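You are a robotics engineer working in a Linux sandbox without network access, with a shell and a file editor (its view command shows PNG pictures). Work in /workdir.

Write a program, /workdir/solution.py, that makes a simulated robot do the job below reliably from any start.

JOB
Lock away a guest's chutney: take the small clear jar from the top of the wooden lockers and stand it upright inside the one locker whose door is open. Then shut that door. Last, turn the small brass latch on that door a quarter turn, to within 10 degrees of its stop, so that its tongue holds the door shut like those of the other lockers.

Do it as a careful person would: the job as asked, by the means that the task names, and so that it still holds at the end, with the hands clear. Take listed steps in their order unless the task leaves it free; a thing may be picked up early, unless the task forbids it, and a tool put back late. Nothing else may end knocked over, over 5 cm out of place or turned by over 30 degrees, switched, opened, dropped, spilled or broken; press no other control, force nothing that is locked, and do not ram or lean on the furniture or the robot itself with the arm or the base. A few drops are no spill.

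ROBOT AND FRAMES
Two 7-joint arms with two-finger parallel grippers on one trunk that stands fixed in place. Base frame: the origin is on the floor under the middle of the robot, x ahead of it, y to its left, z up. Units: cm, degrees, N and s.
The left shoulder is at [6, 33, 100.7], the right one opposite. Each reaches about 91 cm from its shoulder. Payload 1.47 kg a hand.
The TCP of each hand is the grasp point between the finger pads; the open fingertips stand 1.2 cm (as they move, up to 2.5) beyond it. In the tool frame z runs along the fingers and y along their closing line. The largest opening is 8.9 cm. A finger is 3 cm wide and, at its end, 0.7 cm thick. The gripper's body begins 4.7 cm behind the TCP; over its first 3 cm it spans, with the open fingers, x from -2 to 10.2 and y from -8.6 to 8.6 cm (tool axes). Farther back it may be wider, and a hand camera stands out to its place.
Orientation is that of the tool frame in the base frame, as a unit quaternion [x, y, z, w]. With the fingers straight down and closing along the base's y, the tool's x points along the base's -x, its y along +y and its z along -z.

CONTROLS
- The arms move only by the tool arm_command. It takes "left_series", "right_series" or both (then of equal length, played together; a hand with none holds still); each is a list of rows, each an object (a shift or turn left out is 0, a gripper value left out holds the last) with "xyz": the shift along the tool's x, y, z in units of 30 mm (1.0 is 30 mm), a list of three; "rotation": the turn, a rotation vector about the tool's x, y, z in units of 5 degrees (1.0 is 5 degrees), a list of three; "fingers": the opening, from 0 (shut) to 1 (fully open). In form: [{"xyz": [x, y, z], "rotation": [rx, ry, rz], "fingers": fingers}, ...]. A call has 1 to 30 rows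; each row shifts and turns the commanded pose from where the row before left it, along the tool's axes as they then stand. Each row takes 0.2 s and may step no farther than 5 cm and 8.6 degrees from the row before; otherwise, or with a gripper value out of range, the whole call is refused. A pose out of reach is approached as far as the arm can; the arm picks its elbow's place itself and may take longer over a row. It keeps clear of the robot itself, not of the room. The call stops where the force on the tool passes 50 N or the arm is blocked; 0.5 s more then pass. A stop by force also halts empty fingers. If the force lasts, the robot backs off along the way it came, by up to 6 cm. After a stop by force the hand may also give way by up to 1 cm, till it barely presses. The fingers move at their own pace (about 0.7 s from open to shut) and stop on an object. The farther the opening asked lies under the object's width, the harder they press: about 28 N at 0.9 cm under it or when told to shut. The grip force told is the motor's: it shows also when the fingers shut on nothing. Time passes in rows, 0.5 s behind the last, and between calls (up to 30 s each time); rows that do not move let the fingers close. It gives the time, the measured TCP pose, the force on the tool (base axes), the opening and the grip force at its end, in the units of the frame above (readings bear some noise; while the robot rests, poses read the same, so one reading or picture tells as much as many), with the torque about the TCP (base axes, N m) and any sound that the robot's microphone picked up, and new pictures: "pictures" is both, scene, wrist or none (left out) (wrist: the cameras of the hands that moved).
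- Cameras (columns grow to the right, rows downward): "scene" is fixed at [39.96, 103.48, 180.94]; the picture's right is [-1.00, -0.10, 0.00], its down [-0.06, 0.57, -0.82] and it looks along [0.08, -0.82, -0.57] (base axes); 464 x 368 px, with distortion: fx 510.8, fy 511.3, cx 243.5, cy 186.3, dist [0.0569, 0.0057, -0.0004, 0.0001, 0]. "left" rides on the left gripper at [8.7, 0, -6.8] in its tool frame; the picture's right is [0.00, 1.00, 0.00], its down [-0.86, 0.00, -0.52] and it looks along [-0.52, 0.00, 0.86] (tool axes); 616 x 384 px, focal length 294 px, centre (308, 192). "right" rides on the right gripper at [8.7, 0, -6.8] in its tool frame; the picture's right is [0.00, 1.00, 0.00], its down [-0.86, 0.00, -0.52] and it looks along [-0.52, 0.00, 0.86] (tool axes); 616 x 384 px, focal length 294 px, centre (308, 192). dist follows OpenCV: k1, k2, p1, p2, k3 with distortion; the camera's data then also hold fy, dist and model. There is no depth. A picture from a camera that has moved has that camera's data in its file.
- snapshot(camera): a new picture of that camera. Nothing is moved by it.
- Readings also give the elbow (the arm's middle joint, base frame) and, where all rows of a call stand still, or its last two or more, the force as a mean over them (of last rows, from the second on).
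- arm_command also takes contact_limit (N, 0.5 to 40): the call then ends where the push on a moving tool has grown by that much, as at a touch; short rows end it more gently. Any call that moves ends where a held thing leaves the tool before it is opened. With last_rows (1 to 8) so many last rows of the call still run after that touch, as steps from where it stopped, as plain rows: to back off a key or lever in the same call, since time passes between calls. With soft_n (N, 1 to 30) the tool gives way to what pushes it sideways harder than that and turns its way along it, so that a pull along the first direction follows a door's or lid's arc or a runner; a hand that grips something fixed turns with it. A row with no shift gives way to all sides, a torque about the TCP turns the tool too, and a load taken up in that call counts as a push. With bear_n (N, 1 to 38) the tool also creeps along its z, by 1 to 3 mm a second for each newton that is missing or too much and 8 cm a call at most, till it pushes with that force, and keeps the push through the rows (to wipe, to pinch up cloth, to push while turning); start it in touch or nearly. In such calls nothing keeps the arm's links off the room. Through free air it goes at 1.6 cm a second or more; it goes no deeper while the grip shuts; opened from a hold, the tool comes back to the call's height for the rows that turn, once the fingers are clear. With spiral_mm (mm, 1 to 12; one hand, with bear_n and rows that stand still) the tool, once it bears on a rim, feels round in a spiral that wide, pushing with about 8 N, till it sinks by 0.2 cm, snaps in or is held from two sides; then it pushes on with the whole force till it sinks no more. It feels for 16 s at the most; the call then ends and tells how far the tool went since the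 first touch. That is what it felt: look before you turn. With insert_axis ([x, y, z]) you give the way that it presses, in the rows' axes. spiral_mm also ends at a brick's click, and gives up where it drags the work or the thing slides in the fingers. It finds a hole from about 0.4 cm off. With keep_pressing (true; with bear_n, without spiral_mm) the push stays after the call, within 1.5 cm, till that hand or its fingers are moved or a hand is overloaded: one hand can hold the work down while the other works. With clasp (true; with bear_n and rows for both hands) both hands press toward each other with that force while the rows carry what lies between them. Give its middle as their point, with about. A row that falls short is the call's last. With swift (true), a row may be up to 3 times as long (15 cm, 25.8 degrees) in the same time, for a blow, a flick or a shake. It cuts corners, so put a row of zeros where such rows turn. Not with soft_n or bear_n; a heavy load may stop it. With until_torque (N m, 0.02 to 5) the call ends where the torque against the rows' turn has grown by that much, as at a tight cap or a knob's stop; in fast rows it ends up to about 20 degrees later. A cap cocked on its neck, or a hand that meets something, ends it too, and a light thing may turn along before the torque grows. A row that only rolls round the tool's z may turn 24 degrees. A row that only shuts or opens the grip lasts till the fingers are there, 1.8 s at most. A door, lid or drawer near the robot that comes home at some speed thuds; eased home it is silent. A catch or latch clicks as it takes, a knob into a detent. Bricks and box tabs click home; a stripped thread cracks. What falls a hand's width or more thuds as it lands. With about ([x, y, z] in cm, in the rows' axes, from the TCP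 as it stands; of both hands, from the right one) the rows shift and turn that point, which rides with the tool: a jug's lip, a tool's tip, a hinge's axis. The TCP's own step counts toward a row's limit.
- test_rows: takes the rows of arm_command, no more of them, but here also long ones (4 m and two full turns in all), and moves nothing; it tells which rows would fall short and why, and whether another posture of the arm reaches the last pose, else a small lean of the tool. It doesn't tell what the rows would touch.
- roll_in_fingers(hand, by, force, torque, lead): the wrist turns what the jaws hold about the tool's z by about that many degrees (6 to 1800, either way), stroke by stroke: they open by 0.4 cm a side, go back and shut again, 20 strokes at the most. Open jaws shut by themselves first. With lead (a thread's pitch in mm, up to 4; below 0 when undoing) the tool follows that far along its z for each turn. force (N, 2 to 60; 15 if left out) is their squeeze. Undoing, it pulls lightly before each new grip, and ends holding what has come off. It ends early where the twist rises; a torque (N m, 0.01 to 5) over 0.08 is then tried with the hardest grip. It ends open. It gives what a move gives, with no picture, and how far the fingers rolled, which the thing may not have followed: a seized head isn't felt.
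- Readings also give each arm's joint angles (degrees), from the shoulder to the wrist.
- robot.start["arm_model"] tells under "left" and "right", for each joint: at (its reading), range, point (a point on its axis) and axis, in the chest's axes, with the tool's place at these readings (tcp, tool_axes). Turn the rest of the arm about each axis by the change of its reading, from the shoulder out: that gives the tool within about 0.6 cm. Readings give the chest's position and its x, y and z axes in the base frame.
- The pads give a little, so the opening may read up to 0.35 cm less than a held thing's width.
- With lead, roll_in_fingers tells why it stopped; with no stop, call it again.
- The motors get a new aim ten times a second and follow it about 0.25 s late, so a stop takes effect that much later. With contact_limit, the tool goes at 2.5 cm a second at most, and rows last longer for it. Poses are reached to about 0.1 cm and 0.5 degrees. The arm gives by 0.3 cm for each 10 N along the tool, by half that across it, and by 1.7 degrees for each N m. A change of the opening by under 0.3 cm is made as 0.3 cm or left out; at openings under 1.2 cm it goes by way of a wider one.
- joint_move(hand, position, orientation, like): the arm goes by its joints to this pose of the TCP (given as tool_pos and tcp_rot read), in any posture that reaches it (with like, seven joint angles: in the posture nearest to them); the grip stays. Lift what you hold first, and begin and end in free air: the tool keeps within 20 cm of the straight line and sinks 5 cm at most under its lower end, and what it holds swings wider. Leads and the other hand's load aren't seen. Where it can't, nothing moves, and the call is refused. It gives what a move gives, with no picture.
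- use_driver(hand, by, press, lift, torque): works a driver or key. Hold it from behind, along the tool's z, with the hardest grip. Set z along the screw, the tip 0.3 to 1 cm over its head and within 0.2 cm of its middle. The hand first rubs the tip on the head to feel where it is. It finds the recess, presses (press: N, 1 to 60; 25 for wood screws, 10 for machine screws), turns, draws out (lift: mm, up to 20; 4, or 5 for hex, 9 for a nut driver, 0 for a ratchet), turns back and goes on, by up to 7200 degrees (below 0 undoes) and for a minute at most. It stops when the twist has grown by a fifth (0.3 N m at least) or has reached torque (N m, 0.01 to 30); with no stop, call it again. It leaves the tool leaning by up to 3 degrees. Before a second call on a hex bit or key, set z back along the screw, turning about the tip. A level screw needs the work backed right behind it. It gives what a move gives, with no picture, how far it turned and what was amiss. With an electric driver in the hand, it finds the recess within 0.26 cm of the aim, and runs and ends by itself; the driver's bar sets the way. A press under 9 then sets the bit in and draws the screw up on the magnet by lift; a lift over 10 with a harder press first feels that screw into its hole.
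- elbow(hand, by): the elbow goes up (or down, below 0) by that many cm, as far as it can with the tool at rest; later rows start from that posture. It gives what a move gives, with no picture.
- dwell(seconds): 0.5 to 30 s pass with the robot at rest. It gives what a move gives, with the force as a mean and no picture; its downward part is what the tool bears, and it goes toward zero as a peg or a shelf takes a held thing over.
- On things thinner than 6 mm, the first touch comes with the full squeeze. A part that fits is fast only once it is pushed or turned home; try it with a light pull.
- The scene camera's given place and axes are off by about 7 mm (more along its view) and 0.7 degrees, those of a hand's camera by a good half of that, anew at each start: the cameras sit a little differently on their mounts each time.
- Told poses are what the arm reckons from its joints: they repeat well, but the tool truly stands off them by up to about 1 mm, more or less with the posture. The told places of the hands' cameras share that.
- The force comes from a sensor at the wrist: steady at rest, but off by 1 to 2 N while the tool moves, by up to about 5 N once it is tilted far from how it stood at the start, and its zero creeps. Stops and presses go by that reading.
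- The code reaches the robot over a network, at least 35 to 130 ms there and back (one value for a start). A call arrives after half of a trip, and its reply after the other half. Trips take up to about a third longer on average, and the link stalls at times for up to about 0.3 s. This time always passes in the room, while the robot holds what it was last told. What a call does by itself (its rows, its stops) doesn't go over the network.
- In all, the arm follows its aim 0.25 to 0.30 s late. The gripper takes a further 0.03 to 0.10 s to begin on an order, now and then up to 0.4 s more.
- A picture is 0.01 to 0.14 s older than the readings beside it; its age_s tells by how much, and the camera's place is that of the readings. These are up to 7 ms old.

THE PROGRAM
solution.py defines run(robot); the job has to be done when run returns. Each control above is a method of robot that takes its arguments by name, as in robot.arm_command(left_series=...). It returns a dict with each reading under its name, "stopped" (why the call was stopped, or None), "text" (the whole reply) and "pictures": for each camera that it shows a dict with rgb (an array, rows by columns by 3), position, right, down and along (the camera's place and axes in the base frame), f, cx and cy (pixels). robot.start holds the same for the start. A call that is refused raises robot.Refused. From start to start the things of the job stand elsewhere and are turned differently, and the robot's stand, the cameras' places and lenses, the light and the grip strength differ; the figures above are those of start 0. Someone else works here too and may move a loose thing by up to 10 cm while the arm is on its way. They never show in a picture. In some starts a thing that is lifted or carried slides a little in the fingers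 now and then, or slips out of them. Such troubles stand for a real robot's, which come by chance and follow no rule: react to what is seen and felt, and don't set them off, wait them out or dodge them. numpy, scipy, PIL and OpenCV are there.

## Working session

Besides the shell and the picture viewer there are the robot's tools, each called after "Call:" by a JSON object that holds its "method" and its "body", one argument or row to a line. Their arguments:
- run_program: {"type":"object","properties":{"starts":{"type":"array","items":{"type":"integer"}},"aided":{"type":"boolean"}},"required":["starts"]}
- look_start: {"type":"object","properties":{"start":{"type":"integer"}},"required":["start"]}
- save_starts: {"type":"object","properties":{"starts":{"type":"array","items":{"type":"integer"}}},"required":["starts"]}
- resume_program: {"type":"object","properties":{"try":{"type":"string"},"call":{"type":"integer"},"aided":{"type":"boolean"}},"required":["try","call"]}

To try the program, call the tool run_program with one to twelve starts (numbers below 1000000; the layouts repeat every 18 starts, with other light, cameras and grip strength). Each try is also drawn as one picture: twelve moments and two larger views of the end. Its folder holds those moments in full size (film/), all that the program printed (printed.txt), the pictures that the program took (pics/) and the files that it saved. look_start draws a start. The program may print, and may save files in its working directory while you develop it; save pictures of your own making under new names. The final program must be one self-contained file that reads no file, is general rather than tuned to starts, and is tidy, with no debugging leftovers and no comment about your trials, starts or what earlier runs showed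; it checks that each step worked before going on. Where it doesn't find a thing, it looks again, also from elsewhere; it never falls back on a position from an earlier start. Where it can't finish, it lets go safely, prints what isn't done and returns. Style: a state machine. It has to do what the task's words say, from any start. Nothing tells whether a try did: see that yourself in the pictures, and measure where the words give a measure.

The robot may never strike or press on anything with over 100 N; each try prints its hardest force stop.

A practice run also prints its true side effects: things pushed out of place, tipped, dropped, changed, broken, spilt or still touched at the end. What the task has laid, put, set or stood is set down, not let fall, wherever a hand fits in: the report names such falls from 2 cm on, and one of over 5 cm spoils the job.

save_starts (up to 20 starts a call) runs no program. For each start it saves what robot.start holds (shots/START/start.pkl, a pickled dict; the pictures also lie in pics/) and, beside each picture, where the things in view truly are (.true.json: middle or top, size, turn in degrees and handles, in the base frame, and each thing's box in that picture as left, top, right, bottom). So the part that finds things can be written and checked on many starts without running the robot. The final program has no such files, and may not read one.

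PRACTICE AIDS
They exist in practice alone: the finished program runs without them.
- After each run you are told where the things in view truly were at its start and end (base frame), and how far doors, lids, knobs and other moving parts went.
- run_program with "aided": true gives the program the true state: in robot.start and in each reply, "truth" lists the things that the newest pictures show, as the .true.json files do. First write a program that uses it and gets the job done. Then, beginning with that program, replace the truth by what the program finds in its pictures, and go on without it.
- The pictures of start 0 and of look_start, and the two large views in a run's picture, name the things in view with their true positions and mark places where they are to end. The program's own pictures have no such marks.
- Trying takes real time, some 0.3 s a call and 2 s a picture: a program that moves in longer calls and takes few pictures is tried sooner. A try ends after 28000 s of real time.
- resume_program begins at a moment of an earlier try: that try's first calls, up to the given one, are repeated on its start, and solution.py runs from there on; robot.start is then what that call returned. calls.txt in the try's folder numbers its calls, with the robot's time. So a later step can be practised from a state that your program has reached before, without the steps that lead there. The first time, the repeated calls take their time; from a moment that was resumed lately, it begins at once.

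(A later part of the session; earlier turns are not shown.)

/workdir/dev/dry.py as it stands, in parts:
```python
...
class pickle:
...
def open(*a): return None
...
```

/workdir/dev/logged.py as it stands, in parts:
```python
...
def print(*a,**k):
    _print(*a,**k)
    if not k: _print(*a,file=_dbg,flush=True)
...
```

```bash
cd /workdir; cat src/c_paths.py; cat dev/logged.py; cat dev/moved.py
```

```text
STANDOFF, APPROACH_STEPS, CARRY, GRIP_DEPTH, LATCH_OPENING = 13.0, 5, 3.0, 0.7, 3.0


@dataclass(frozen=True)
class Grip:
    """A way to take the jar: the pads' height above its foot at low and steep pitch, its width there, the opening."""
    heights: tuple
    width: float
    opening: float

    def height(self, pitch):
        return np.interp(pitch, [26, 40], self.heights)

    def pose(self, foot, heading, pitch, roll=0.0):
        """The hand's pose when it holds a jar whose foot is at that place."""
        x, y, z = np.moveaxis(np.asarray(foot, float), -1, 0)
        return along(columns(x, y, z + self.height(pitch), heading, pitch, roll), -GRIP_DEPTH)


BY_WALL, BY_WALL_NARROWLY, BY_LID = Grip((3.8, 5.7), 6.2, 8.9), Grip((3.8, 5.7), 6.2, 7.7), Grip((9.0, 9.3), 5.4, 7.2)


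def along(poses, distance):
    """Hand poses moved along their fingers."""
    moved = np.array(poses, float)
    moved[..., :3] += hand_axes(*np.moveaxis(moved[..., 3:], -1, 0))[..., 2] * np.asarray(distance, float)[..., None]
    return moved


def raised(poses, height):
    return poses + columns(0, 0, height, 0, 0, 0)


def carrying(space, grip, pitch):
    """The space for a hand that holds the jar."""
    return replace(space, opening=grip.width, jar=grip.height(pitch))


def look_legs(space, target, choices):
    """A pose from which the hand's camera looks at the target."""
    heading, dip, distance = choices.T
    camera = along(columns(*target, heading, dip, 0), -distance)[:, :3]
    pitch = dip - CAMERA_DIP
    return [Leg(columns(*(camera - hand_axes(heading, pitch, 0 * pitch) @ CAMERA).T, heading, pitch, 0)[:, None],
                replace(space, wary=True), slack=-2.0)]


def fetch_legs(space, grip, jar, heading, pitch, roll=0.0):
    """Stop above and before the jar, close in along the fingers, and lift it."""
    hold = grip.pose(jar, heading, pitch, roll)
    ready = along(hold, -STANDOFF)
    lookout = raised(ready, np.maximum(0, jar[2] + 17.5 - ready[:, 2]))
    space = replace(space, opening=grip.opening)
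    return [Leg(lookout[:, None], replace(space, wary=True), slack=-1.0),
            Leg(np.concatenate([line(lookout, along(hold, -9), 2), line(along(hold, -9), hold, APPROACH_STEPS - 2)], 1), space, slack=0.6),
            Leg(raised(hold, CARRY)[:, None], replace(space, opening=grip.width), slack=0.6)]


def release_legs(space, grip, down):
    """Touch down, and draw the open hand off the jar."""
    return [Leg(down[:, None], replace(space, opening=grip.width), slack=0.8),
            Leg(line(down, raised(along(down, -8), 1), 2), replace(space, opening=grip.opening), slack=0.8)]


def shift_legs(space, grip, jar, choices):
    """Fetch the jar and set it down on another spot at the same level."""
    heading, pitch, flipped, spot_x, spot_y, rise = choices.T
    roll = 180 * np.round(flipped)
    legs = fetch_legs(space, grip, jar, heading, pitch, roll)
    lifted = legs[-1].poses[:, -1]
    down = grip.pose(columns(spot_x, spot_y, jar[2]), heading, pitch, roll)
    away, over = raised(lifted, rise) - [1.5, 0, 0, 0, 0, 0], raised(down, CARRY + rise)
    held = carrying(space, grip, pitch)
    return [*legs, Leg(line(lifted, away, 3), held, slack=1.4), Leg(line(away, over, 6), held, slack=0.6),
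            Leg(line(over, raised(down, CARRY), 3), held, slack=0.6), *release_legs(space, grip, down)]


def stow_legs(space, grip, jar, choices):
    """Fetch the jar, draw it out over the front, lower it, set it down in the locker, and bring the hand out."""
    heading, pitch, heading_in, depth, side, rise, drift, shortcut = choices.T
    legs = fetch_legs(space, grip, jar, heading, pitch)
    lifted = legs[-1].poses[:, -1]
    middle = space.lockers.middle + side
    front = columns(-6.5, middle - 0.5 * np.tan(np.radians(heading_in)) * (depth + 6.5), SHELF_Z + CARRY + 2)
    down, before = grip.pose(columns(depth, middle, SHELF_Z), heading_in, pitch), grip.pose(front, heading_in, pitch)
    facing = np.radians(heading)
    free = lifted + columns(-3 * np.cos(facing), -3 * np.sin(facing), rise, 0, 0, 0)
    run = np.maximum(free[:, 0] - before[:, 0], 0)
    out = free + columns(-run, run * drift, 0, (heading_in - heading) / 2, 0, 0)
    above = raised(before, TOP_Z - SHELF_Z - CARRY - 4)
    above += shortcut[:, None] * ((out + before) / 2 - above)
    held = carrying(space, grip, pitch)
    legs += [Leg(line(lifted, free, 3), held, slack=1.4), Leg(line(free, out, 6), held),
             Leg(np.concatenate([line(out, above, 6), line(above, before, 6)], 1), held),
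             Leg(line(before, raised(down, CARRY), 5), held), *release_legs(space, grip, down)]
    return [*legs, Leg(line(legs[-1].poses[:, -1], raised(before, 2), 3), legs[-1].space)]


def push_poses(lockers, swings, choices, gap=0.0):
    """Poses in which the shut fingertips stand that far off the door's outer face, as it swings."""
    radius, slant_open, slant_shut, pitch_open, pitch_shut, roll = (c[:, None] for c in choices.T)
    share = np.clip(swings / max(lockers.swing, 30.0), 0, 1)
    slant, pitch = slant_shut + share * (slant_open - slant_shut), pitch_shut + share * (pitch_open - pitch_shut)
    axes = hand_axes(slant, pitch, roll + 0 * pitch)
    corners = np.array([(x, y, 2.42) for x in (-1.45, 1.45) for y in (-0.7, 0.7)])
    lead = (axes[..., 0, :] @ corners.T).max(-1)
    tcp = columns(DOOR[0] - 0.1 - lead - gap, -radius - 2.4 * axes[..., 1, 2], DOOR[5] - 2.8 - 2.4 * axes[..., 2, 2])
    tcp = np.einsum("kab,nkb->nka", turn_z(-swings), tcp) + lockers.hinge
    return np.concatenate([tcp, columns(slant - swings, pitch, roll)], -1)


def shut_legs(space, choices):
    """Come in behind the door, sweep it shut, and draw back."""
    lockers = space.lockers
    fist = replace(space, opening=0.0)
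    swings = np.linspace(lockers.swing, 0, 15)
    arc = push_poses(lockers, swings, choices)
    behind = push_poses(lockers, swings[:1], choices, gap=4.0)[:, 0]
    off = push_poses(lockers, swings[-1:], choices, gap=4.0)[:, 0]
    ready = along(behind, -5)
    return [Leg(ready[:, None], fist, slack=-1.5), Leg(line(ready, behind, 2), fist),
            Leg(arc, replace(fist, touching=True), swings),
            Leg(np.stack([off, along(off, -5)], 1), fist, np.zeros(2))]


def latch_poses(latch, turns, tilt, flipped):
    """Poses of a hand that holds the latch's wing as it is turned.

    The hand may be tilted in the plane of the wing, so the pads stay flat on it.
    """
    upright = hand_axes(0 * tilt, tilt, 180.0 * np.round(flipped))
    axes = Rotation.from_euler("x", -np.asarray(turns, float), degrees=True).as_matrix() @ upright[:, None]
    lean = np.radians(np.abs(tilt))[:, None]
    tips = columns(-0.7 - 1.1 * np.sin(lean), latch[0], latch[1])
    tcp = tips - 2.45 * axes[..., 2] + (0.6 * axes[..., 2] * [0, 1, 1]) / np.cos(lean)[..., None]
    return np.concatenate([tcp, hand_angles(axes)], -1)


def latch_legs(space, latch, choices):
    """Close in on the latch, turn it with some travel to spare, and draw back."""
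    tilt, flipped, standoff = choices.T
    arc = latch_poses(latch, np.linspace(0, 102, 11), tilt, flipped)
    ready = along(arc[:, 0], -standoff)
    narrow = replace(space, opening=LATCH_OPENING)
    busy = replace(narrow, touching=True)
    return [Leg(ready[:, None], narrow), Leg(line(ready, arc[:, 0], 2), busy, slack=1.0),
            Leg(arc[:, 1:], busy, slack=1.0), Leg(line(arc[:, -2], along(arc[:, -2], -standoff), 2), busy, slack=1.0)]


@dataclass(frozen=True)
class Task:
    """A family of paths: legs(space, choices), the range of each choice, and a cost for choices less liked."""
    legs: object
    bounds: tuple
    liking: object


def look_task(target, heading):
    return Task(lambda space, c: look_legs(space, target, c), ((-70, 70), (25, 80), (30, 55)),
                lambda c: ((c[:, 0] - heading) / 12) ** 2 + ((c[:, 1] - 50) / 15) ** 2 + ((c[:, 2] - 45) / 8) ** 2)


def stow_task(grip, jar, _):
    """A shallow hand grips lowest, and a low, short way leaves the jar least far to fall."""
    return Task(lambda space, c: stow_legs(space, grip, jar, c),
                ((-75, 75), (18, 48), (-35, 35), (10, 15.5), (-4, 4), (0, 12), (-1, 1), (0, 1)),
                lambda c: ((c[:, 1] - 25) / 9) ** 2 + ((c[:, 3] - 14) / 5) ** 2 + (c[:, 4] / 6) ** 2 + c[:, 5] / 2 - c[:, 7])


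def shift_task(grip, jar, things):
    """Out of a tight corner to a spot near the front, where the open hand has room."""
    def liking(c):
        obstacles = [(KEY_CHEST[0] + 2, KEY_CHEST[3] - 4), *(thing[:2] for thing in things)]
        room = np.min([np.hypot(c[:, 3] - 4 - x, c[:, 4] - y) for x, y in obstacles], 0)
        return np.maximum(0, 16 - room) ** 2 / 2 + c[:, 5] / 2 + 2 * np.round(c[:, 2])

    steepest = 90 if grip is BY_LID else 62
    return Task(lambda space, c: shift_legs(space, grip, jar, c), ((-90, 90), (20, steepest), (0, 1), (8.5, 13), (-38, -6), (0, 12)), liking)


def deepen_task(grip, jar, _):
    """From the locker's threshold farther in."""
    return Task(lambda space, c: shift_legs(space, grip, jar, c), ((-35, 35), (18, 48), (0, 0), (10, 14), (jar[1] - 3, jar[1] + 3), (0, 0)),
                lambda c: ((c[:, 1] - 25) / 9) ** 2 + ((c[:, 3] - 14) / 5) ** 2)


def shut_task():
    return Task(shut_legs, ((16, 26), (-60, 60), (-45, 45), (10, 80), (10, 65), (-180, 180)),
                lambda c: ((c[:, 0] - 23) / 6) ** 2 + (c[:, 2] / 45) ** 2 + ((c[:, 4] - 30) / 40) ** 2)


def latch_task(pivot):
    return Task(lambda space, c: latch_legs(space, pivot, c), ((-30, 30), (0, 1), (3.5, 7)),
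                lambda c: np.abs(c[:, 0]) / 2 + np.round(c[:, 1]) + (7 - c[:, 2]) / 2)


def way_out(arm, q, pose, space, rng, least=0.0, count=600):
    """Poses from a hand's own into the open: back along its fingers by that much at least, then aside. Also the posture there."""
    if not least and space.clearance(arm, q[None])[0] > 2:
        return pose[None], q
    close = replace(space, berth=0.0)
    close = replace(close, wary=close.clearance(arm, q[None])[0] > 0.5)
    slack = max(0.0, 0.5 - close.clearance(arm, q[None])[0])
    drawn = rng.uniform(0, 10, count)
    back = along(np.tile(pose, (count, 1)), -drawn)
    aside = back + rng.uniform([-16, -12, -3, 0, 0, 0], [3, 12, 18, 0, 0, 0], (count, 6)) * rng.uniform(0, 1.3, (count, 1))
    legs = [Leg(line(pose, back, 3), close, slack=slack), Leg(line(back, aside, 6), close, slack=slack)]
    gaps, cost, ends = rehearse(arm, np.tile(q, (count, 1)), legs)
    cost += 100 * np.maximum(0, 0.3 - gaps) + 5 * np.maximum(0, least - drawn) + np.linalg.norm(aside - pose, axis=1) / 5
    cost += 4 * np.maximum(0, 3 - space.clearance(arm, ends))
    best = np.argmin(cost)
    if np.isinf(cost[best]):
        raise Setback("the hand finds no way out")
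    return np.array([pose, back[best], aside[best]]), ends[best]


def rest_posture(arm, lockers, q_now):
    """A folded posture near the present one that leaves the room before the open locker to the other arm."""
    shapes = [(-20, 0, 60, 0, 120), (-12, 0, 35, 0, 130), (-35, 0, 80, 0, 130)]
    q = np.array([(turn, *shape, np.clip(q_now[6], -150, 150)) for turn in range(-160, 161, 10) for shape in shapes], float)
    centres, radii = arm.balls(q, np.vstack([PALM, finger_balls(8.9)]))
    beyond_elbow = np.r_[arm.ball_link, np.full(len(radii) - len(arm.ball_link), 6)] > 2
    y = lockers.hinge[1]
    work = box_distance(lockers.from_base(centres[:, beyond_elbow]), [(-40, 25, y - 45, y + 20, 70, 145)]).min(1)
    inward = (centres[:, beyond_elbow, 1] * np.sign(arm.point[0, 1])).min(1)
    worth = np.minimum(work, 15) + np.minimum(inward, 22) / 2 + 4 * np.minimum(Space(lockers).clearance(arm, q), 9)
    return q[np.argmax(worth - np.abs(q - q_now).sum(1) / 60)]




import pickle, time as _time
_dbg=open('dbg.txt','w')
def DBG(*a): print(*a,file=_dbg,flush=True)
_print=print
def print(*a,**k):
    _print(*a,**k)
    if not k: _print(*a,file=_dbg,flush=True)
class Logged:
    def __init__(s,robot): s._r=robot; s.start=robot.start; s.Refused=robot.Refused; s.log=[('start',{},robot.start)]
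    def __getattr__(s,name):
        def f(**k):
            try: r=getattr(s._r,name)(**k)
            except s.Refused as e: DBG('   REFUSED',name,str(e)[:100]); raise
            s.log.append((name,k,r))
            for key in r:
                if 'sound' in key or 'heard' in key: DBG('   SOUND',key,r[key])
            if r.get('stopped'): DBG('   STOPPED',len(s.log)-1,name,r['stopped'][:110],r['time'])
            return r
        return f
def run(robot):
    np.set_printoptions(precision=2,suppress=True,linewidth=200)
    rb=Logged(robot); j=Job(rb)
    for st in State:
        n=st.name.lower()
        if hasattr(j,n):
            def w(f=getattr(j,n),n=n): DBG('==',n,'call',len(rb.log),'t',j.body.reading['time']); return f()
            setattr(j,n,w)
    try: j.run()
    finally: pickle.dump(rb.log,open('log.pkl','wb'))
exec(open('/workdir/dev/simjob.py').read().split("if __name__=='__main__':\n    for i")[0])
ONLY_JAR=True
seed=int(sys.argv[1]); rs=np.random.default_rng(seed)
for n in range(int(sys.argv[2])):
    i=int(rs.integers(18)); j,rb=job(i); j0=j.jar[:2].copy()
    while True:
        a=rs.uniform(0,6.283); p=j0+rs.uniform(5,10)*np.array([np.cos(a),np.sin(a)])
        if 5<p[0]<23.8 and p[1]<-2.2 and np.linalg.norm(p-TINS[i])>7.5 and box_distance(np.array([[*p,115]]),[(11.7,*KEY_CHEST[1:])])[0]>3.6: break
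    j.jar[:2]=p; log=[]; t=time.time()
    try: play(j,rb,log)
    except Setback as e: log.append(f'SETBACK {e}')
    print(i,p,TINS[i],*log,'%.0fs'%(time.time()-t),flush=True)
```

```bash
cd /workdir; cat src/d_vision.py src/d_wthings.py
```

```text
class View:
    """One picture as a pinhole camera sees it, with maps of the colours that matter."""

    def __init__(self, camera, picture, mounts, robot_balls, open_hand=None):
        self.camera, self.mounts, self.robot_balls = camera, mounts, robot_balls
        self.open_hand = open_hand      # the pose of the camera's own hand, if its fingers stand wide open
        self.told = np.array(picture["position"], float), np.array([picture[k] for k in ("right", "down", "along")], float).T
        self.focal = np.array([picture["f"], picture.get("fy", picture["f"])], float)
        self.centre = np.array([picture["cx"], picture["cy"]], float)
        rgb = picture["rgb"].astype(np.float32)
        if picture.get("dist") is not None:
            lens = np.block([[np.diag(self.focal), self.centre[:, None]], [np.array([[0, 0, 1]])]])
            maps = cv2.initUndistortRectifyMap(lens, np.array(picture["dist"], float), None, lens, rgb.shape[1::-1], cv2.CV_32FC1)
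            rgb = cv2.remap(rgb, *maps, cv2.INTER_LINEAR, borderMode=cv2.BORDER_REPLICATE)
        self.rgb = cv2.GaussianBlur(rgb, (0, 0), 0.8)
        self.size = np.array(rgb.shape[1::-1])
        r, g, b = np.moveaxis(self.rgb, -1, 0)
        self.wood = ramp((r - g - 0.6 * np.maximum(g - b, 0)) / (r + g + 10), 0.03, 0.13)
        hue = (g - b) / np.maximum(r - b + 4, 4)
        self.yellow = ramp(-np.abs(hue - 0.8), -0.46, -0.3) * ramp((r - b) / (r + 10), 0.25, 0.45)
        self.brass = ramp((g - b) / (r + 15), 0.15, 0.3)
        self.green = ramp((g - np.maximum(r, b)) / (g + 15), 0.06, 0.18)
        self.black = (1 - self.wood) * ramp(-g, -100, -70)

    def place(self):
        """The camera's position and axes, corrected for how it sits on its mount."""
        (position, axes), mount = self.told, self.mounts[self.camera]
        return position + axes @ mount[:3], axes @ Rotation.from_rotvec(mount[3:], degrees=True).as_matrix()

    def project(self, points):
        position, axes = self.place()
        local = (points - position) @ axes
        return local[..., :2] / np.maximum(local[..., 2:], 1e-3) * self.focal + self.centre

    def rays(self, pixels):
        position, axes = self.place()
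        x, y = np.moveaxis((pixels - self.centre) / self.focal, -1, 0)
        return position, unit(columns(x, y, 1) @ axes.T)

    def framed(self, pixels, margin=3):
        return ((pixels >= margin) & (pixels < self.size - margin)).all(-1)

    def robot_distance(self, pixels):
        """How far off the robot stands in the way at these pixels (infinite where it doesn't)."""
        origin, rays = self.rays(pixels)
        centres, radii = self.robot_balls
        offsets = centres - origin
        apart = np.linalg.norm(offsets, axis=1) > radii + 1.5
        ahead = rays @ offsets[apart].T
        hit = (ahead > 0) & ((offsets[apart] ** 2).sum(1) - ahead ** 2 < (radii[apart] + 0.3) ** 2)
        return np.min([np.where(hit, ahead, np.inf).min(-1), *(pierce(origin, rays, box) for box in TRUNK)], 0)

    def edges(self, pixels, normals, inside, reach):
        """Where, along each normal, the colour `inside` ends; and for which of them such an edge is there."""
        steps = np.arange(-reach - 3, reach + 4)
        places = (pixels[:, None] + steps[:, None] * normals[:, None]).astype(np.float32)
        rgb, colour = (cv2.remap(image, places, None, cv2.INTER_LINEAR, borderMode=cv2.BORDER_REPLICATE) for image in (self.rgb, inside))
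        slope = np.linalg.norm(rgb[:, 2:] - rgb[:, :-2], axis=2)[:, 1:-1]
        drop = (colour[:, :-6] - colour[:, 6:]).clip(0)
        rows = np.arange(len(pixels))
        best = 1 + np.argmax(slope[:, 1:-1] * drop * np.exp(-(steps[3:-3] / reach) ** 2), 1)
        before, peak, after = (slope[rows, best + k] for k in (-1, 0, 1))
        offset = steps[best + 2] + (after - before) / (2 * (2 * peak - before - after).clip(1e-3))
        found = (drop[rows, best - 1] > 0.5) & (peak >= np.maximum(before, after))
        return pixels + offset.clip(-reach, reach)[:, None] * normals, found


def ramp(values, low, high):
    return np.clip((values - low) / (high - low), 0, 1).astype(np.float32)


def soften(gaps, scale):
    """Misfits shrunk so that the stray ones count for little."""
    return np.sign(gaps) * scale * np.sqrt(np.log1p((gaps / scale) ** 2))


def pierce(origins, rays, box):
    """How far along each ray it enters a box (infinite if it misses)."""
    near, far = 0, np.inf
    for k in range(3):
        pace = 1 / (rays[..., k] + 1e-9)
        a, b = (box[2 * k] - origins[..., k]) * pace, (box[2 * k + 1] - origins[..., k]) * pace
        near, far = np.maximum(near, np.minimum(a, b)), np.minimum(far, np.maximum(a, b))
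    return np.where(near < far, near, np.inf)


def moved_box(box, y, z):
    return tuple(np.add(box, (0, 0, y, y, z, z)))


def furniture(lockers):
    """What is seen of the furniture, as (box, is it wood, is it on the open door)."""
    parts = [(box, True, False) for box in (CARCASS, KEY_CHEST, PLINTH)]
    for bay in range(3):
        for row in range(3):
            swings = bay == lockers.bay and row == 0
            y = 0 if swings else -BAY * bay
            parts += [(moved_box(DOOR, y, -ROW * row), True, swings), (moved_box(LABEL, y, -ROW * row), False, swings)]
    return parts


def cast(lockers, view, pixels):
    """Whether the furniture shows wood at these pixels, and how far off it is."""
    origin, rays = view.rays(pixels)
    origin, rays = lockers.from_base(origin), rays @ turn_z(lockers.yaw)
    swung = (origin - lockers.hinge) @ turn_z(-lockers.swing), rays @ turn_z(-lockers.swing)
    parts = furniture(lockers)
    distances = np.array([pierce(*(swung if swings else (origin, rays)), box) for box, _, swings in parts])
    nearest = distances.min(0)
    return np.array([wood for _, wood, _ in parts])[distances.argmin(0)] & np.isfinite(nearest), nearest


def box_edges(box, spacing):
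    """Points along a box's edges, and the edge's direction at each."""
    limits = np.reshape(box, (3, 2))
    points, directions = [], []
    for k, (low, high) in enumerate(limits):
        count = int(np.ceil((high - low) / spacing - 0.1))
        spans = list(limits)
        spans[k] = low + (np.arange(count) + 0.5) * (high - low) / max(count, 1)
        points.append(np.stack(np.meshgrid(*spans), -1).reshape(-1, 3))
        directions.append(np.tile(np.eye(3)[k], (len(points[-1]), 1)))
    return np.vstack(points), np.vstack(directions)


def rim(view, points, directions, covers):
    """Picks the points that lie on a thing's outline; gives their numbers, pixels and outward normals."""
    pixels = view.project(points)
    chosen = np.flatnonzero(view.framed(pixels))
    pixels = pixels[chosen]
    normals = unit(view.project(points[chosen] + 0.01 * directions[chosen]) - pixels + 1e-12)[:, ::-1] * [1, -1]
    side = covers(pixels - 0.7 * normals).astype(int) - covers(pixels + 0.7 * normals)
    return chosen[side != 0], pixels[side != 0], (normals * side[:, None])[side != 0]


def placed(lockers, points, on_door):
    return lockers.to_base(np.where(on_door[:, None], lockers.on_door(points), points))


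def wood_outline(lockers, view, reach):
    """The furniture's visible outline: its points, which are on the door, the normals, the edges seen, and which were."""
    pieces = [(*box_edges(box, 2.0 if wood else 0.9), swings) for box, wood, swings in furniture(lockers)]
    points, directions = (np.vstack([piece[k] for piece in pieces]) for k in (0, 1))
    on_door = np.concatenate([np.full(len(p), swings) for p, _, swings in pieces])
    spots = placed(lockers, points, on_door)
    chosen, pixels, normals = rim(view, spots, placed(lockers, points + directions, on_door) - spots,
                                  lambda pixels: cast(lockers, view, pixels)[0])
    distance = np.linalg.norm(spots[chosen] - view.place()[0], axis=1)
    open_view = np.minimum(cast(lockers, view, pixels)[1] + 0.5, view.robot_distance(pixels)) > distance
    chosen, pixels, normals = chosen[open_view], pixels[open_view], normals[open_view]
    if not len(chosen):
        return points[chosen], on_door[chosen], normals, pixels, np.zeros(0, bool)
    return points[chosen], on_door[chosen], normals, *view.edges(pixels, normals, view.wood, reach)


def finger_outline(view, reach):
    """The outline of the open fingers' ends: its points, the normals, the edges seen, and which were."""
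    tcp, axes = view.open_hand
    boxes = FINGER, (*FINGER[:2], -FINGER[3], -FINGER[2], *FINGER[4:])
    points, directions = (np.vstack(part) for part in zip(*(box_edges(box, 0.2) for box in boxes)))
    near_end = points[:, 2] > -1
    points, directions = points[near_end] @ axes.T + tcp, directions[near_end] @ axes.T

    def covers(pixels):
        origin, rays = view.rays(pixels)
        return np.isfinite([pierce((origin - tcp) @ axes, rays @ axes, box) for box in boxes]).any(0)

    chosen, pixels, normals = rim(view, points, directions, covers)
    return points[chosen], normals, *view.edges(pixels, normals, view.black, reach)


def guess_lockers(views, rng):
    """The lockers' rough place and open door: where the furniture's silhouette covers the wood best."""
    def samples(pitch):
        for view in views:
            pixels = np.mgrid[pitch // 2:view.size[0]:pitch, pitch // 2:view.size[1]:pitch].reshape(2, -1).T
            pixels = pixels[np.isinf(view.robot_distance(pixels))]
            origin, rays = view.rays(pixels)
            yield origin, rays.astype(np.float32), 2.5 * view.wood[pixels[:, 1], pixels[:, 0]] - 1.5

    def score(guesses, sampled):
        x, y, yaw, bay, swing = guesses.T
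        turn, swung, total = turn_z(yaw).astype(np.float32), turn_z(-swing).astype(np.float32), 0
        for origin, rays, worth in sampled:
            origins, rays = (origin - columns(x, y, 0)[:, None]).astype(np.float32) @ turn, rays @ turn
            distance = np.minimum(pierce(origins, rays, (0, *CARCASS[1:])), pierce(origins, rays, KEY_CHEST))
            if swing.any():
                hinges = columns(0, -BAY * bay, 0)[:, None].astype(np.float32)
                distance = np.minimum(distance, pierce((origins - hinges) @ swung, rays @ swung, DOOR))
            total = total + np.isfinite(distance) @ worth
        return total

    stands = np.mgrid[30:95:7, -60:135:7, :1].reshape(3, -1).T
    turns = [columns(*(stands @ turn_z(yaw).T)[:, :2].T, yaw, 0, 0) for yaw in range(-180, 180, 10)]
    sparse, dense = list(samples(26)), list(samples(14))
    best = np.vstack(turns)[np.argsort(-np.concatenate([score(guesses, sparse) for guesses in turns]))[:40]]
    for spread in (1.0, 1.0, 0.6, 0.4, 0.25, 0.15):
        fresh = best[rng.integers(len(best), size=400)]
        shake = rng.normal(0, spread, fresh.shape) * [3, 3, 4, 0, 12]
        fresh[:, :2] = np.einsum("nab,nb->na", turn_z(shake[:, 2])[:, :2, :2], fresh[:, :2])
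        fresh += shake
        anew = rng.random(len(fresh)) < (0.8 if spread == 1 else 0.2)
        fresh[anew, 3:] = columns(rng.integers(3, size=anew.sum()), rng.uniform(10, 120, anew.sum()))
        guesses = np.vstack([best, fresh])
        best = guesses[np.argsort(-score(guesses, dense))[:20]]
    x, y, yaw, bay, swing = best[0]
    return Lockers(x, y, yaw, int(bay), swing)


def fit_lockers(lockers, views, reaches):
    """Lay the outlines of furniture and fingers on the pictures' edges. Corrects the cameras' mounts too."""
    mounts = views[0].mounts
    play = np.concatenate([MOUNT_PLAY[camera == "scene"] for camera in mounts])

    def adopt(values):
        mounts.update(zip(list(mounts), values[4:].reshape(-1, 6)))
        return Lockers(*values[:3], lockers.bay, values[3])

    for reach in reaches:
        woodwork = [(view, *(part[found] for part in parts)) for view in views
                    for *parts, found in [wood_outline(lockers, view, reach)]]
        fingers = [(view, *(part[found] for part in parts)) for view in views if view.open_hand
                   for *parts, found in [finger_outline(view, reach)]]

        def misfit(values):
            trial = adopt(values)
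            outlines = [(view, placed(trial, points, on_door), *rest) for view, points, on_door, *rest in woodwork] + fingers
            gaps = np.concatenate([((view.project(points) - seen) * normals).sum(1) for view, points, normals, seen in outlines])
            return np.r_[soften(gaps, reach / 4) / 2, values[4:] / play]

        start = np.r_[lockers.x, lockers.y, lockers.yaw, lockers.swing, np.concatenate(list(mounts.values()))]
        lockers = adopt(least_squares(misfit, start, max_nfev=12).x)
    return lockers


def agreement(lockers, views):
    """The shares of the whole outline, and of the door's, that lie on edges of the pictures."""
    hits, door = [], []
    for view in views:
        points, on_door, normals, seen, found = wood_outline(lockers, view, 4)
        hits.append(found & (np.abs(((view.project(placed(lockers, points, on_door)) - seen) * normals).sum(1)) < 1.5))
        door.append(hits[-1][on_door])
    return tuple(part.sum() / max(len(part), least) for part, least in ((np.concatenate(hits), 300), (np.concatenate(door), 30)))
def drum(radius, low, high):
    """Points round both ends of a cylinder along z."""
    angles = np.linspace(0, 2 * np.pi, 48, endpoint=False)
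    return np.vstack([columns(radius * np.cos(angles), radius * np.sin(angles), z) for z in (low, high)])


def blobs(colour, count):
    """The middles of the thickest patches of a colour."""
    depth = cv2.distanceTransform(np.pad(colour > 0.5, 1).astype(np.uint8), cv2.DIST_L2, 5)[1:-1, 1:-1].copy()
    for _ in range(count):
        _, radius, _, middle = cv2.minMaxLoc(depth)
        if radius < 2.5:
            return
        yield np.array(middle, float)
        cv2.circle(depth, middle, int(2 * radius), 0, -1)


def on_plane(view, pixel, point, normal=UP):
    origin, ray = view.rays(pixel)
    return origin + ray * ((point - origin) @ normal) / (ray @ normal)


def fit_lid(view, foot, height_play):
    """Lay an upright jar's lid on a yellow patch. Gives the jar's foot and the share of the outline that fits."""
    lid = drum(LID_RADIUS, JAR_HEIGHT - LID_HEIGHT, JAR_HEIGHT)
    height = foot[2]
    for share in (0.6, 0.4, 0.2, 0.1, 0.05):
        pixels = view.project(foot + lid)
        radius = np.ptp(pixels, axis=0).max() / 2
        if not 4 < radius < 300:
            return foot, 0.0
        ring = cv2.convexHull(pixels.astype(np.float32), returnPoints=False)[:, 0]
        pixels, reach = pixels[ring], max(3, int(share * radius))
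        normals = unit(np.roll(pixels, -1, 0) - np.roll(pixels, 1, 0))[:, ::-1] * [1, -1]
        seen, found = view.edges(pixels, normals, view.yellow, reach)
        found &= view.framed(seen)

        def gaps(place):
            return ((view.project(place + lid[ring]) - seen) * normals).sum(1)[found]

        foot = least_squares(lambda place: np.r_[soften(gaps(place), reach / 4), (place[2] - height) / height_play], foot).x
    return foot, (np.abs(gaps(foot)) < 1 + 0.02 * radius).sum() / max(view.framed(pixels).sum(), 0.5 * len(ring))


def find_jar(lockers, views):
    """Where the jar stands upright on the lockers or in the open one, from the nearest good sight of it; or None."""
    sights = []
    for view in views:
        for middle, level in product(blobs(view.yellow, 6), (TOP_Z, SHELF_Z) if view.camera in HANDS else (TOP_Z,)):
            foot = on_plane(view, middle, UP * (level + JAR_HEIGHT - LID_HEIGHT / 2)) * [1, 1, 0] + UP * level
            if over_lockers(lockers, foot):
                foot, fit = fit_lid(view, foot, 0.1)
                x, y, z = lockers.from_base(foot)
                if fit > 0.5 and abs(z - level) < 0.6 and (level == TOP_Z or abs(y - lockers.middle) < 12):
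                    sights.append((np.linalg.norm(foot - view.place()[0]) / fit, x, y, level))
    return np.array(min(sights)[1:]) if sights else None


def over_lockers(lockers, point):
    x, y, _ = lockers.from_base(point)
    return -2 < x < WALL_X + 4 and CARCASS[2] - 4 < y < CARCASS[3] + 4


def match(view, solids, inside, outside, reach):
    """Shift the silhouette of some convex solids to where it holds most of `inside` and has least of `outside` round it.

    Gives the shift in pixels and its score, which is 1 at best.
    """
    outlines = [view.project(solid) for solid in solids]
    low, high = np.floor(np.vstack(outlines).min(0)).astype(int) - 7, np.ceil(np.vstack(outlines).max(0)).astype(int) + 7
    if (high - low).max() > 600:
        return np.zeros(2), 0.0
    shape = np.zeros((high - low)[::-1], np.uint8)
    for outline in outlines:
        cv2.fillConvexPoly(shape, cv2.convexHull(np.round((outline - low) * 16).astype(np.int32)), 1, shift=4)
    border = cv2.dilate(shape, np.ones((11, 11), np.uint8)) - shape
    window = np.mgrid[low[0] - reach:high[0] + reach, low[1] - reach:high[1] + reach].T.astype(np.float32)
    distance = np.linalg.norm(np.vstack(solids).mean(0) - view.place()[0])
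    unhidden = (view.robot_distance(window[::4, ::4]) > distance).astype(np.float32)
    visible = view.framed(window, 0) * cv2.resize(unhidden, window.shape[1::-1], interpolation=cv2.INTER_NEAREST)

    def mean(colour, mask):
        mask = mask.astype(np.float32)
        seen = cv2.matchTemplate(visible, mask, cv2.TM_CCORR)
        total = cv2.matchTemplate(visible * cv2.remap(colour, window.copy(), None, cv2.INTER_NEAREST), mask, cv2.TM_CCORR)
        return total / np.maximum(seen, 0.5 * mask.sum())

    _, score, _, place = cv2.minMaxLoc(mean(inside, shape) - mean(outside, border))
    return np.array(place, float) - reach, score


def find_tin(lockers, views):
    """Where the green tin stands on top of the lockers, from the nearest good sight of it; or None."""
    tin, sights = drum(TIN_RADIUS, -TIN_HEIGHT / 2, TIN_HEIGHT / 2), []
    for view in views:
        for pixel in blobs(cv2.dilate(view.green, np.ones((7, 7), np.uint8)), 2):
            middle, score = on_plane(view, pixel, UP * (TOP_Z + TIN_HEIGHT / 2)), 0.0
            for reach in (5.0, 2.0, 1.0):
                distance = np.linalg.norm(middle - view.place()[0])
                if not over_lockers(lockers, middle) or distance < 12:
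                    break
                shift, score = match(view, [middle + tin], 0.4 * view.green + 0.6 - 1.2 * view.wood, view.green,
                                     int(reach * view.focal[0] / distance) + 1)
                middle = on_plane(view, view.project(middle) + shift, middle)
            else:
                pixels = view.project(middle + tin)
                in_sight = (view.framed(pixels) & (view.robot_distance(pixels) > distance)).mean()
                if score > 0.5 and in_sight > 0.75 and match(view, [middle + tin], view.green, view.green, 0)[1] > 0.15:
                    sights.append((distance, *lockers.from_base(middle)[:2], TOP_Z))
    return np.array(min(sights)[1:]) if sights else None


def find_latch(lockers, view, pivot):
    """The latch near that pivot (Y, Z) on the shut door: its pivot, and how far it is turned from upright; or None."""
    corners = np.stack(np.meshgrid(*np.reshape(WING, (3, 2))), -1).reshape(-1, 3)
    rose = drum(ROSE_RADIUS, 0.0, 0.2)[:, ::-1]
    place, sights = np.array([0.0, *pivot]), []
    reach = int(1.5 * view.focal[0] / np.linalg.norm(lockers.to_base(place) - view.place()[0]))
    for turned in range(-15, 111, 3):
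        wing = Rotation.from_euler("x", -turned, degrees=True).apply(corners)
        shift, score = match(view, [lockers.to_base(place + solid) for solid in (wing, rose)], view.brass, view.brass, reach)
        sights.append((score, turned, *shift))
    score, turned, *shift = max(sights)
    middle = lockers.to_base(place - [0.5, 0, 0])
    found = lockers.from_base(on_plane(view, view.project(middle) + shift, middle, turn_z(lockers.yaw)[:, 0]))
    return (found[1:], turned) if score > 0.55 else None
```

```bash
cd /workdir; ls runs | tail -30; cat dev/show.py; grep -c . /tmp/m1.txt; grep -v "stow.* [0-9]*s$" /tmp/m1.txt
```

```text
011_start8
012_start14
013_start1
013_start12
013_start14
013_start16
013_start17
013_start3
013_start6
013_start7
014_start10
014_start11
014_start12
014_start13
014_start17
014_start5
015_start26
015_start29
015_start33
015_start36
015_start39
015_start41
016_start18
016_start19
016_start20
016_start21
016_start22
016_start24
016_start25
016_start27
import pickle,sys,numpy as np
np.set_printoptions(precision=1,suppress=True,linewidth=220)
run,h,a,b=sys.argv[1],sys.argv[2],int(sys.argv[3]),int(sys.argv[4])
log=pickle.load(open(f'/workdir/runs/{run}/log.pkl','rb'))
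for i,(n,k,r) in enumerate(log):
    if a<=i<=b and 'time' in r:
        J=[(t['centre'],t['tilt']) for t in r.get('truth',[]) if t['name']=='chutney jar']; La=[t['now'] for t in r.get('truth',[]) if t['name'] in('room one locker latch','room one locker door')]
        rows=k.get(h+'_series',[])
        print(i,n[:5],len(rows),[x['fingers'] for x in rows if 'fingers' in x],r['time'],r[h+'_tool_pos'],'op',r[h+'_opening'],'gf',r[h+'_grasp_force'],'F',r[h+'_contact_force'],'T',r[h+'_torque'],J[:1],La,(r['stopped'] or '')[:60])
88
0 [ 17.8 -39.1] (15, -19) NOPLAN 20s
```

```bash
cd /workdir; cat > dev/twiststat.py <<'P'
import pickle,sys,glob,numpy as np
from scipy.spatial.transform import Rotation as R
np.set_printoptions(precision=2,suppress=True,linewidth=200)
for d in sorted(glob.glob(sys.argv[1])):
    try: log=pickle.load(open(d+'/log.pkl','rb'))
    except Exception as e: 
        f=glob.glob(d+'/**/log.pkl',recursive=True)
        if not f: print(d,'nolog'); continue
        log=pickle.load(open(f[0],'rb'))
    print('==',d)
    r0=None
    for i,(n,k,r) in enumerate(log):
        if 'until_torque' in k:
            hand='left' if 'left_series' in k else 'right'
            if r0 is None:
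                p=log[i-1][2]; r0=R.from_quat(p[hand+'_tcp_rot']); t0=np.array(p[hand+'_torque'])
            rv=(R.from_quat(r[hand+'_tcp_rot'])*r0.inv()).as_rotvec(degrees=True)
            ax=rv/np.linalg.norm(rv)
            nxt=log[i+1][2]
            print('  ',i,len(k[hand+'_series']),'turn %.1f'%np.linalg.norm(rv),'tq %.3f'%((np.array(r[hand+'_torque'])-t0)@ax),'|T| %.2f'%np.linalg.norm(np.array(r[hand+'_torque'])-t0),'F',np.array(r[hand+'_contact_force']),'open',r[hand+'_opening'],(r['stopped'] or '')[:50])
P
python3 dev/twiststat.py 'runs/016*'
```

```text
== runs/016_start18
   98 5 turn 14.0 tq -0.029 |T| 0.13 F [-4.  -1.2  0.2] open 0.68 
   100 5 turn 28.0 tq -0.036 |T| 0.12 F [-4.5 -1.4  0.2] open 0.68 
   102 5 turn 42.2 tq -0.028 |T| 0.04 F [-1.9 -1.5 -0.2] open 0.68 
   104 5 turn 55.9 tq -0.028 |T| 0.08 F [-2.4 -1.2 -0.1] open 0.68 
   106 5 turn 69.9 tq -0.028 |T| 0.17 F [-2.8 -1.7 -0.2] open 0.68 
   108 5 turn 83.8 tq -0.022 |T| 0.09 F [ 0.6  0.4 -0.3] open 0.68 
   110 5 turn 88.9 tq -0.021 |T| 0.09 F [ 0.1  0.5 -0.5] open 0.68 
   112 5 turn 90.0 tq -0.035 |T| 0.06 F [ 0.   0.7 -0.1] open 0.72 stopped in row 3 (right hand): the torque grew by 
== runs/016_start19
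   92 5 turn 14.5 tq -0.029 |T| 0.08 F [ 0.2 -1.2 -0.6] open 0.68 
   94 5 turn 28.0 tq -0.009 |T| 0.12 F [ 0.2  1.7 -0.7] open 0.68 
   96 5 turn 42.3 tq -0.060 |T| 0.23 F [ 1.   2.2 -0.3] open 0.68 
   98 5 turn 56.1 tq -0.049 |T| 0.13 F [ 1.2  2.9 -0.3] open 0.68 
   100 5 turn 70.4 tq -0.030 |T| 0.17 F [ 0.9  2.2 -0.2] open 0.68 
   102 5 turn 84.2 tq -0.050 |T| 0.09 F [ 1.   2.6 -0.7] open 0.68 
   104 5 turn 87.5 tq -0.090 |T| 0.26 F [1.  0.2 0. ] open 0.73 stopped in row 5 (left hand): the torque grew by t
== runs/016_start20
   79 5 turn 13.6 tq -0.034 |T| 0.23 F [ 0.4 -2.1  0.5] open 0.69 
   81 5 turn 27.9 tq -0.022 |T| 0.22 F [ 0.7 -2.5  0.6] open 0.69 
   83 5 turn 42.1 tq -0.043 |T| 0.28 F [ 1.  -2.3  0.8] open 0.69 
   85 5 turn 55.9 tq -0.060 |T| 0.06 F [ 0.5 -3.1 -0.1] open 0.69 
   87 5 turn 69.8 tq -0.040 |T| 0.08 F [ 0.6 -0.7  2.3] open 0.69 
   89 5 turn 83.7 tq -0.030 |T| 0.10 F [ 0.4 -0.1  2.8] open 0.69 
   91 5 turn 88.9 tq -0.050 |T| 0.06 F [ 0.5 -0.5  0.5] open 0.69 
   93 5 turn 90.0 tq -0.070 |T| 0.09 F [ 0.6  0.  -0.1] open 0.72 stopped in row 3 (left hand): the torque grew by t
== runs/016_start21
   99 5 turn 13.9 tq -0.067 |T| 0.14 F [-0.8  2.2  0.6] open 0.67 
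   101 5 turn 28.2 tq -0.057 |T| 0.09 F [-1.6  1.4  0.3] open 0.67 
   103 5 turn 41.9 tq -0.042 |T| 0.10 F [-1.2  1.5  0.9] open 0.67 
   105 5 turn 56.2 tq -0.042 |T| 0.30 F [-1.3  1.8  1. ] open 0.67 
   107 5 turn 69.7 tq -0.050 |T| 0.14 F [-3.6  2.3  1.6] open 0.67 
   109 5 turn 84.3 tq -0.071 |T| 0.11 F [-3.9  2.1  3. ] open 0.67 
   111 5 turn 88.9 tq -0.057 |T| 0.14 F [-1.7  1.5  2.9] open 0.67 
   113 5 turn 90.0 tq -0.057 |T| 0.08 F [-1.7  1.4  1.5] open 0.73 stopped in row 3 (left hand): the torque grew by t
== runs/016_start22
   92 5 turn 14.1 tq -0.011 |T| 0.08 F [ 0.   0.5 -0.4] open 0.69 
   94 5 turn 27.8 tq -0.030 |T| 0.05 F [-1.1  2.3  0. ] open 0.69 
   96 5 turn 42.1 tq -0.030 |T| 0.08 F [-1.1  2.7 -0.2] open 0.69 
   98 5 turn 56.0 tq -0.030 |T| 0.08 F [-0.5  2.7 -0.2] open 0.69 
   100 5 turn 69.7 tq -0.040 |T| 0.07 F [-0.6  3.1 -0.5] open 0.69 
   102 5 turn 84.2 tq -0.049 |T| 0.13 F [ 0.3  2.5 -0.2] open 0.69 
   104 5 turn 88.9 tq -0.009 |T| 0.14 F [-0.4  0.  -5.9] open 0.69 
   106 5 turn 90.1 tq -0.169 |T| 0.24 F [-2.1 -0.9 -2.4] open 0.72 stopped in row 3 (left hand): the torque grew by t
== runs/016_start24
== runs/016_start25
   114 5 turn 13.9 tq -0.035 |T| 0.05 F [0.3 1.2 1.3] open 0.68 
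   116 5 turn 28.1 tq -0.021 |T| 0.04 F [-0.5  0.1  1. ] open 0.68 
   118 5 turn 41.8 tq -0.014 |T| 0.06 F [-0.4  0.3  1.2] open 0.68 
   120 5 turn 56.1 tq 0.014 |T| 0.07 F [-1.  -1.   0.9] open 0.68 
   122 5 turn 70.0 tq 0.014 |T| 0.13 F [-1.5 -1.   3.5] open 0.68 
   124 5 turn 83.9 tq -0.021 |T| 0.09 F [-1.2 -1.7  0.8] open 0.68 
   126 5 turn 89.0 tq -0.014 |T| 0.04 F [-1.5 -1.5  0.5] open 0.68 
   128 5 turn 90.1 tq -0.021 |T| 0.09 F [-1.  -1.1  0.3] open 0.72 stopped in row 3 (right hand): the torque grew by 
== runs/016_start27
   92 5 turn 13.9 tq -0.033 |T| 0.15 F [-0.5  2.9  0. ] open 0.67 
   94 5 turn 28.2 tq -0.030 |T| 0.07 F [0.2 4.2 0.2] open 0.67 
   96 5 turn 29.5 tq -0.090 |T| 0.10 F [0.2 1.3 0. ] open 0.7 stopped in row 2 (right hand): the torque grew by 
   98 18 turn 29.4 tq -0.060 |T| 0.07 F [-0.2  0.   0.1] open 0.7 stopped in row 2 (right hand): the torque grew by 
   100 22 turn 29.4 tq -0.090 |T| 0.11 F [-0.1 -0.2 -0.1] open 0.7 stopped in row 3 (right hand): the torque grew by 
   133 5 turn 46.9 tq -0.020 |T| 0.21 F [-0.4  2.3  0. ] open 0.67 
   135 5 turn 61.4 tq -0.019 |T| 0.26 F [-0.9  2.2 -0.1] open 0.67 
   137 5 turn 74.8 tq -0.020 |T| 0.17 F [-0.8  3.2  0. ] open 0.67 
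   139 6 turn 80.0 tq -0.030 |T| 0.22 F [-1.   3.3  0. ] open 0.67 
   141 5 turn 84.9 tq -0.000 |T| 0.23 F [-1.3 -0.2 -0.1] open 0.67 
   143 5 turn 90.1 tq -0.071 |T| 0.25 F [-1.3  2.2  0.2] open 0.67 
   145 5 turn 90.1 tq -0.040 |T| 0.05 F [-0.7  1.9  0. ] open 0.7 stopped in row 2 (right hand): the torque grew by 
```

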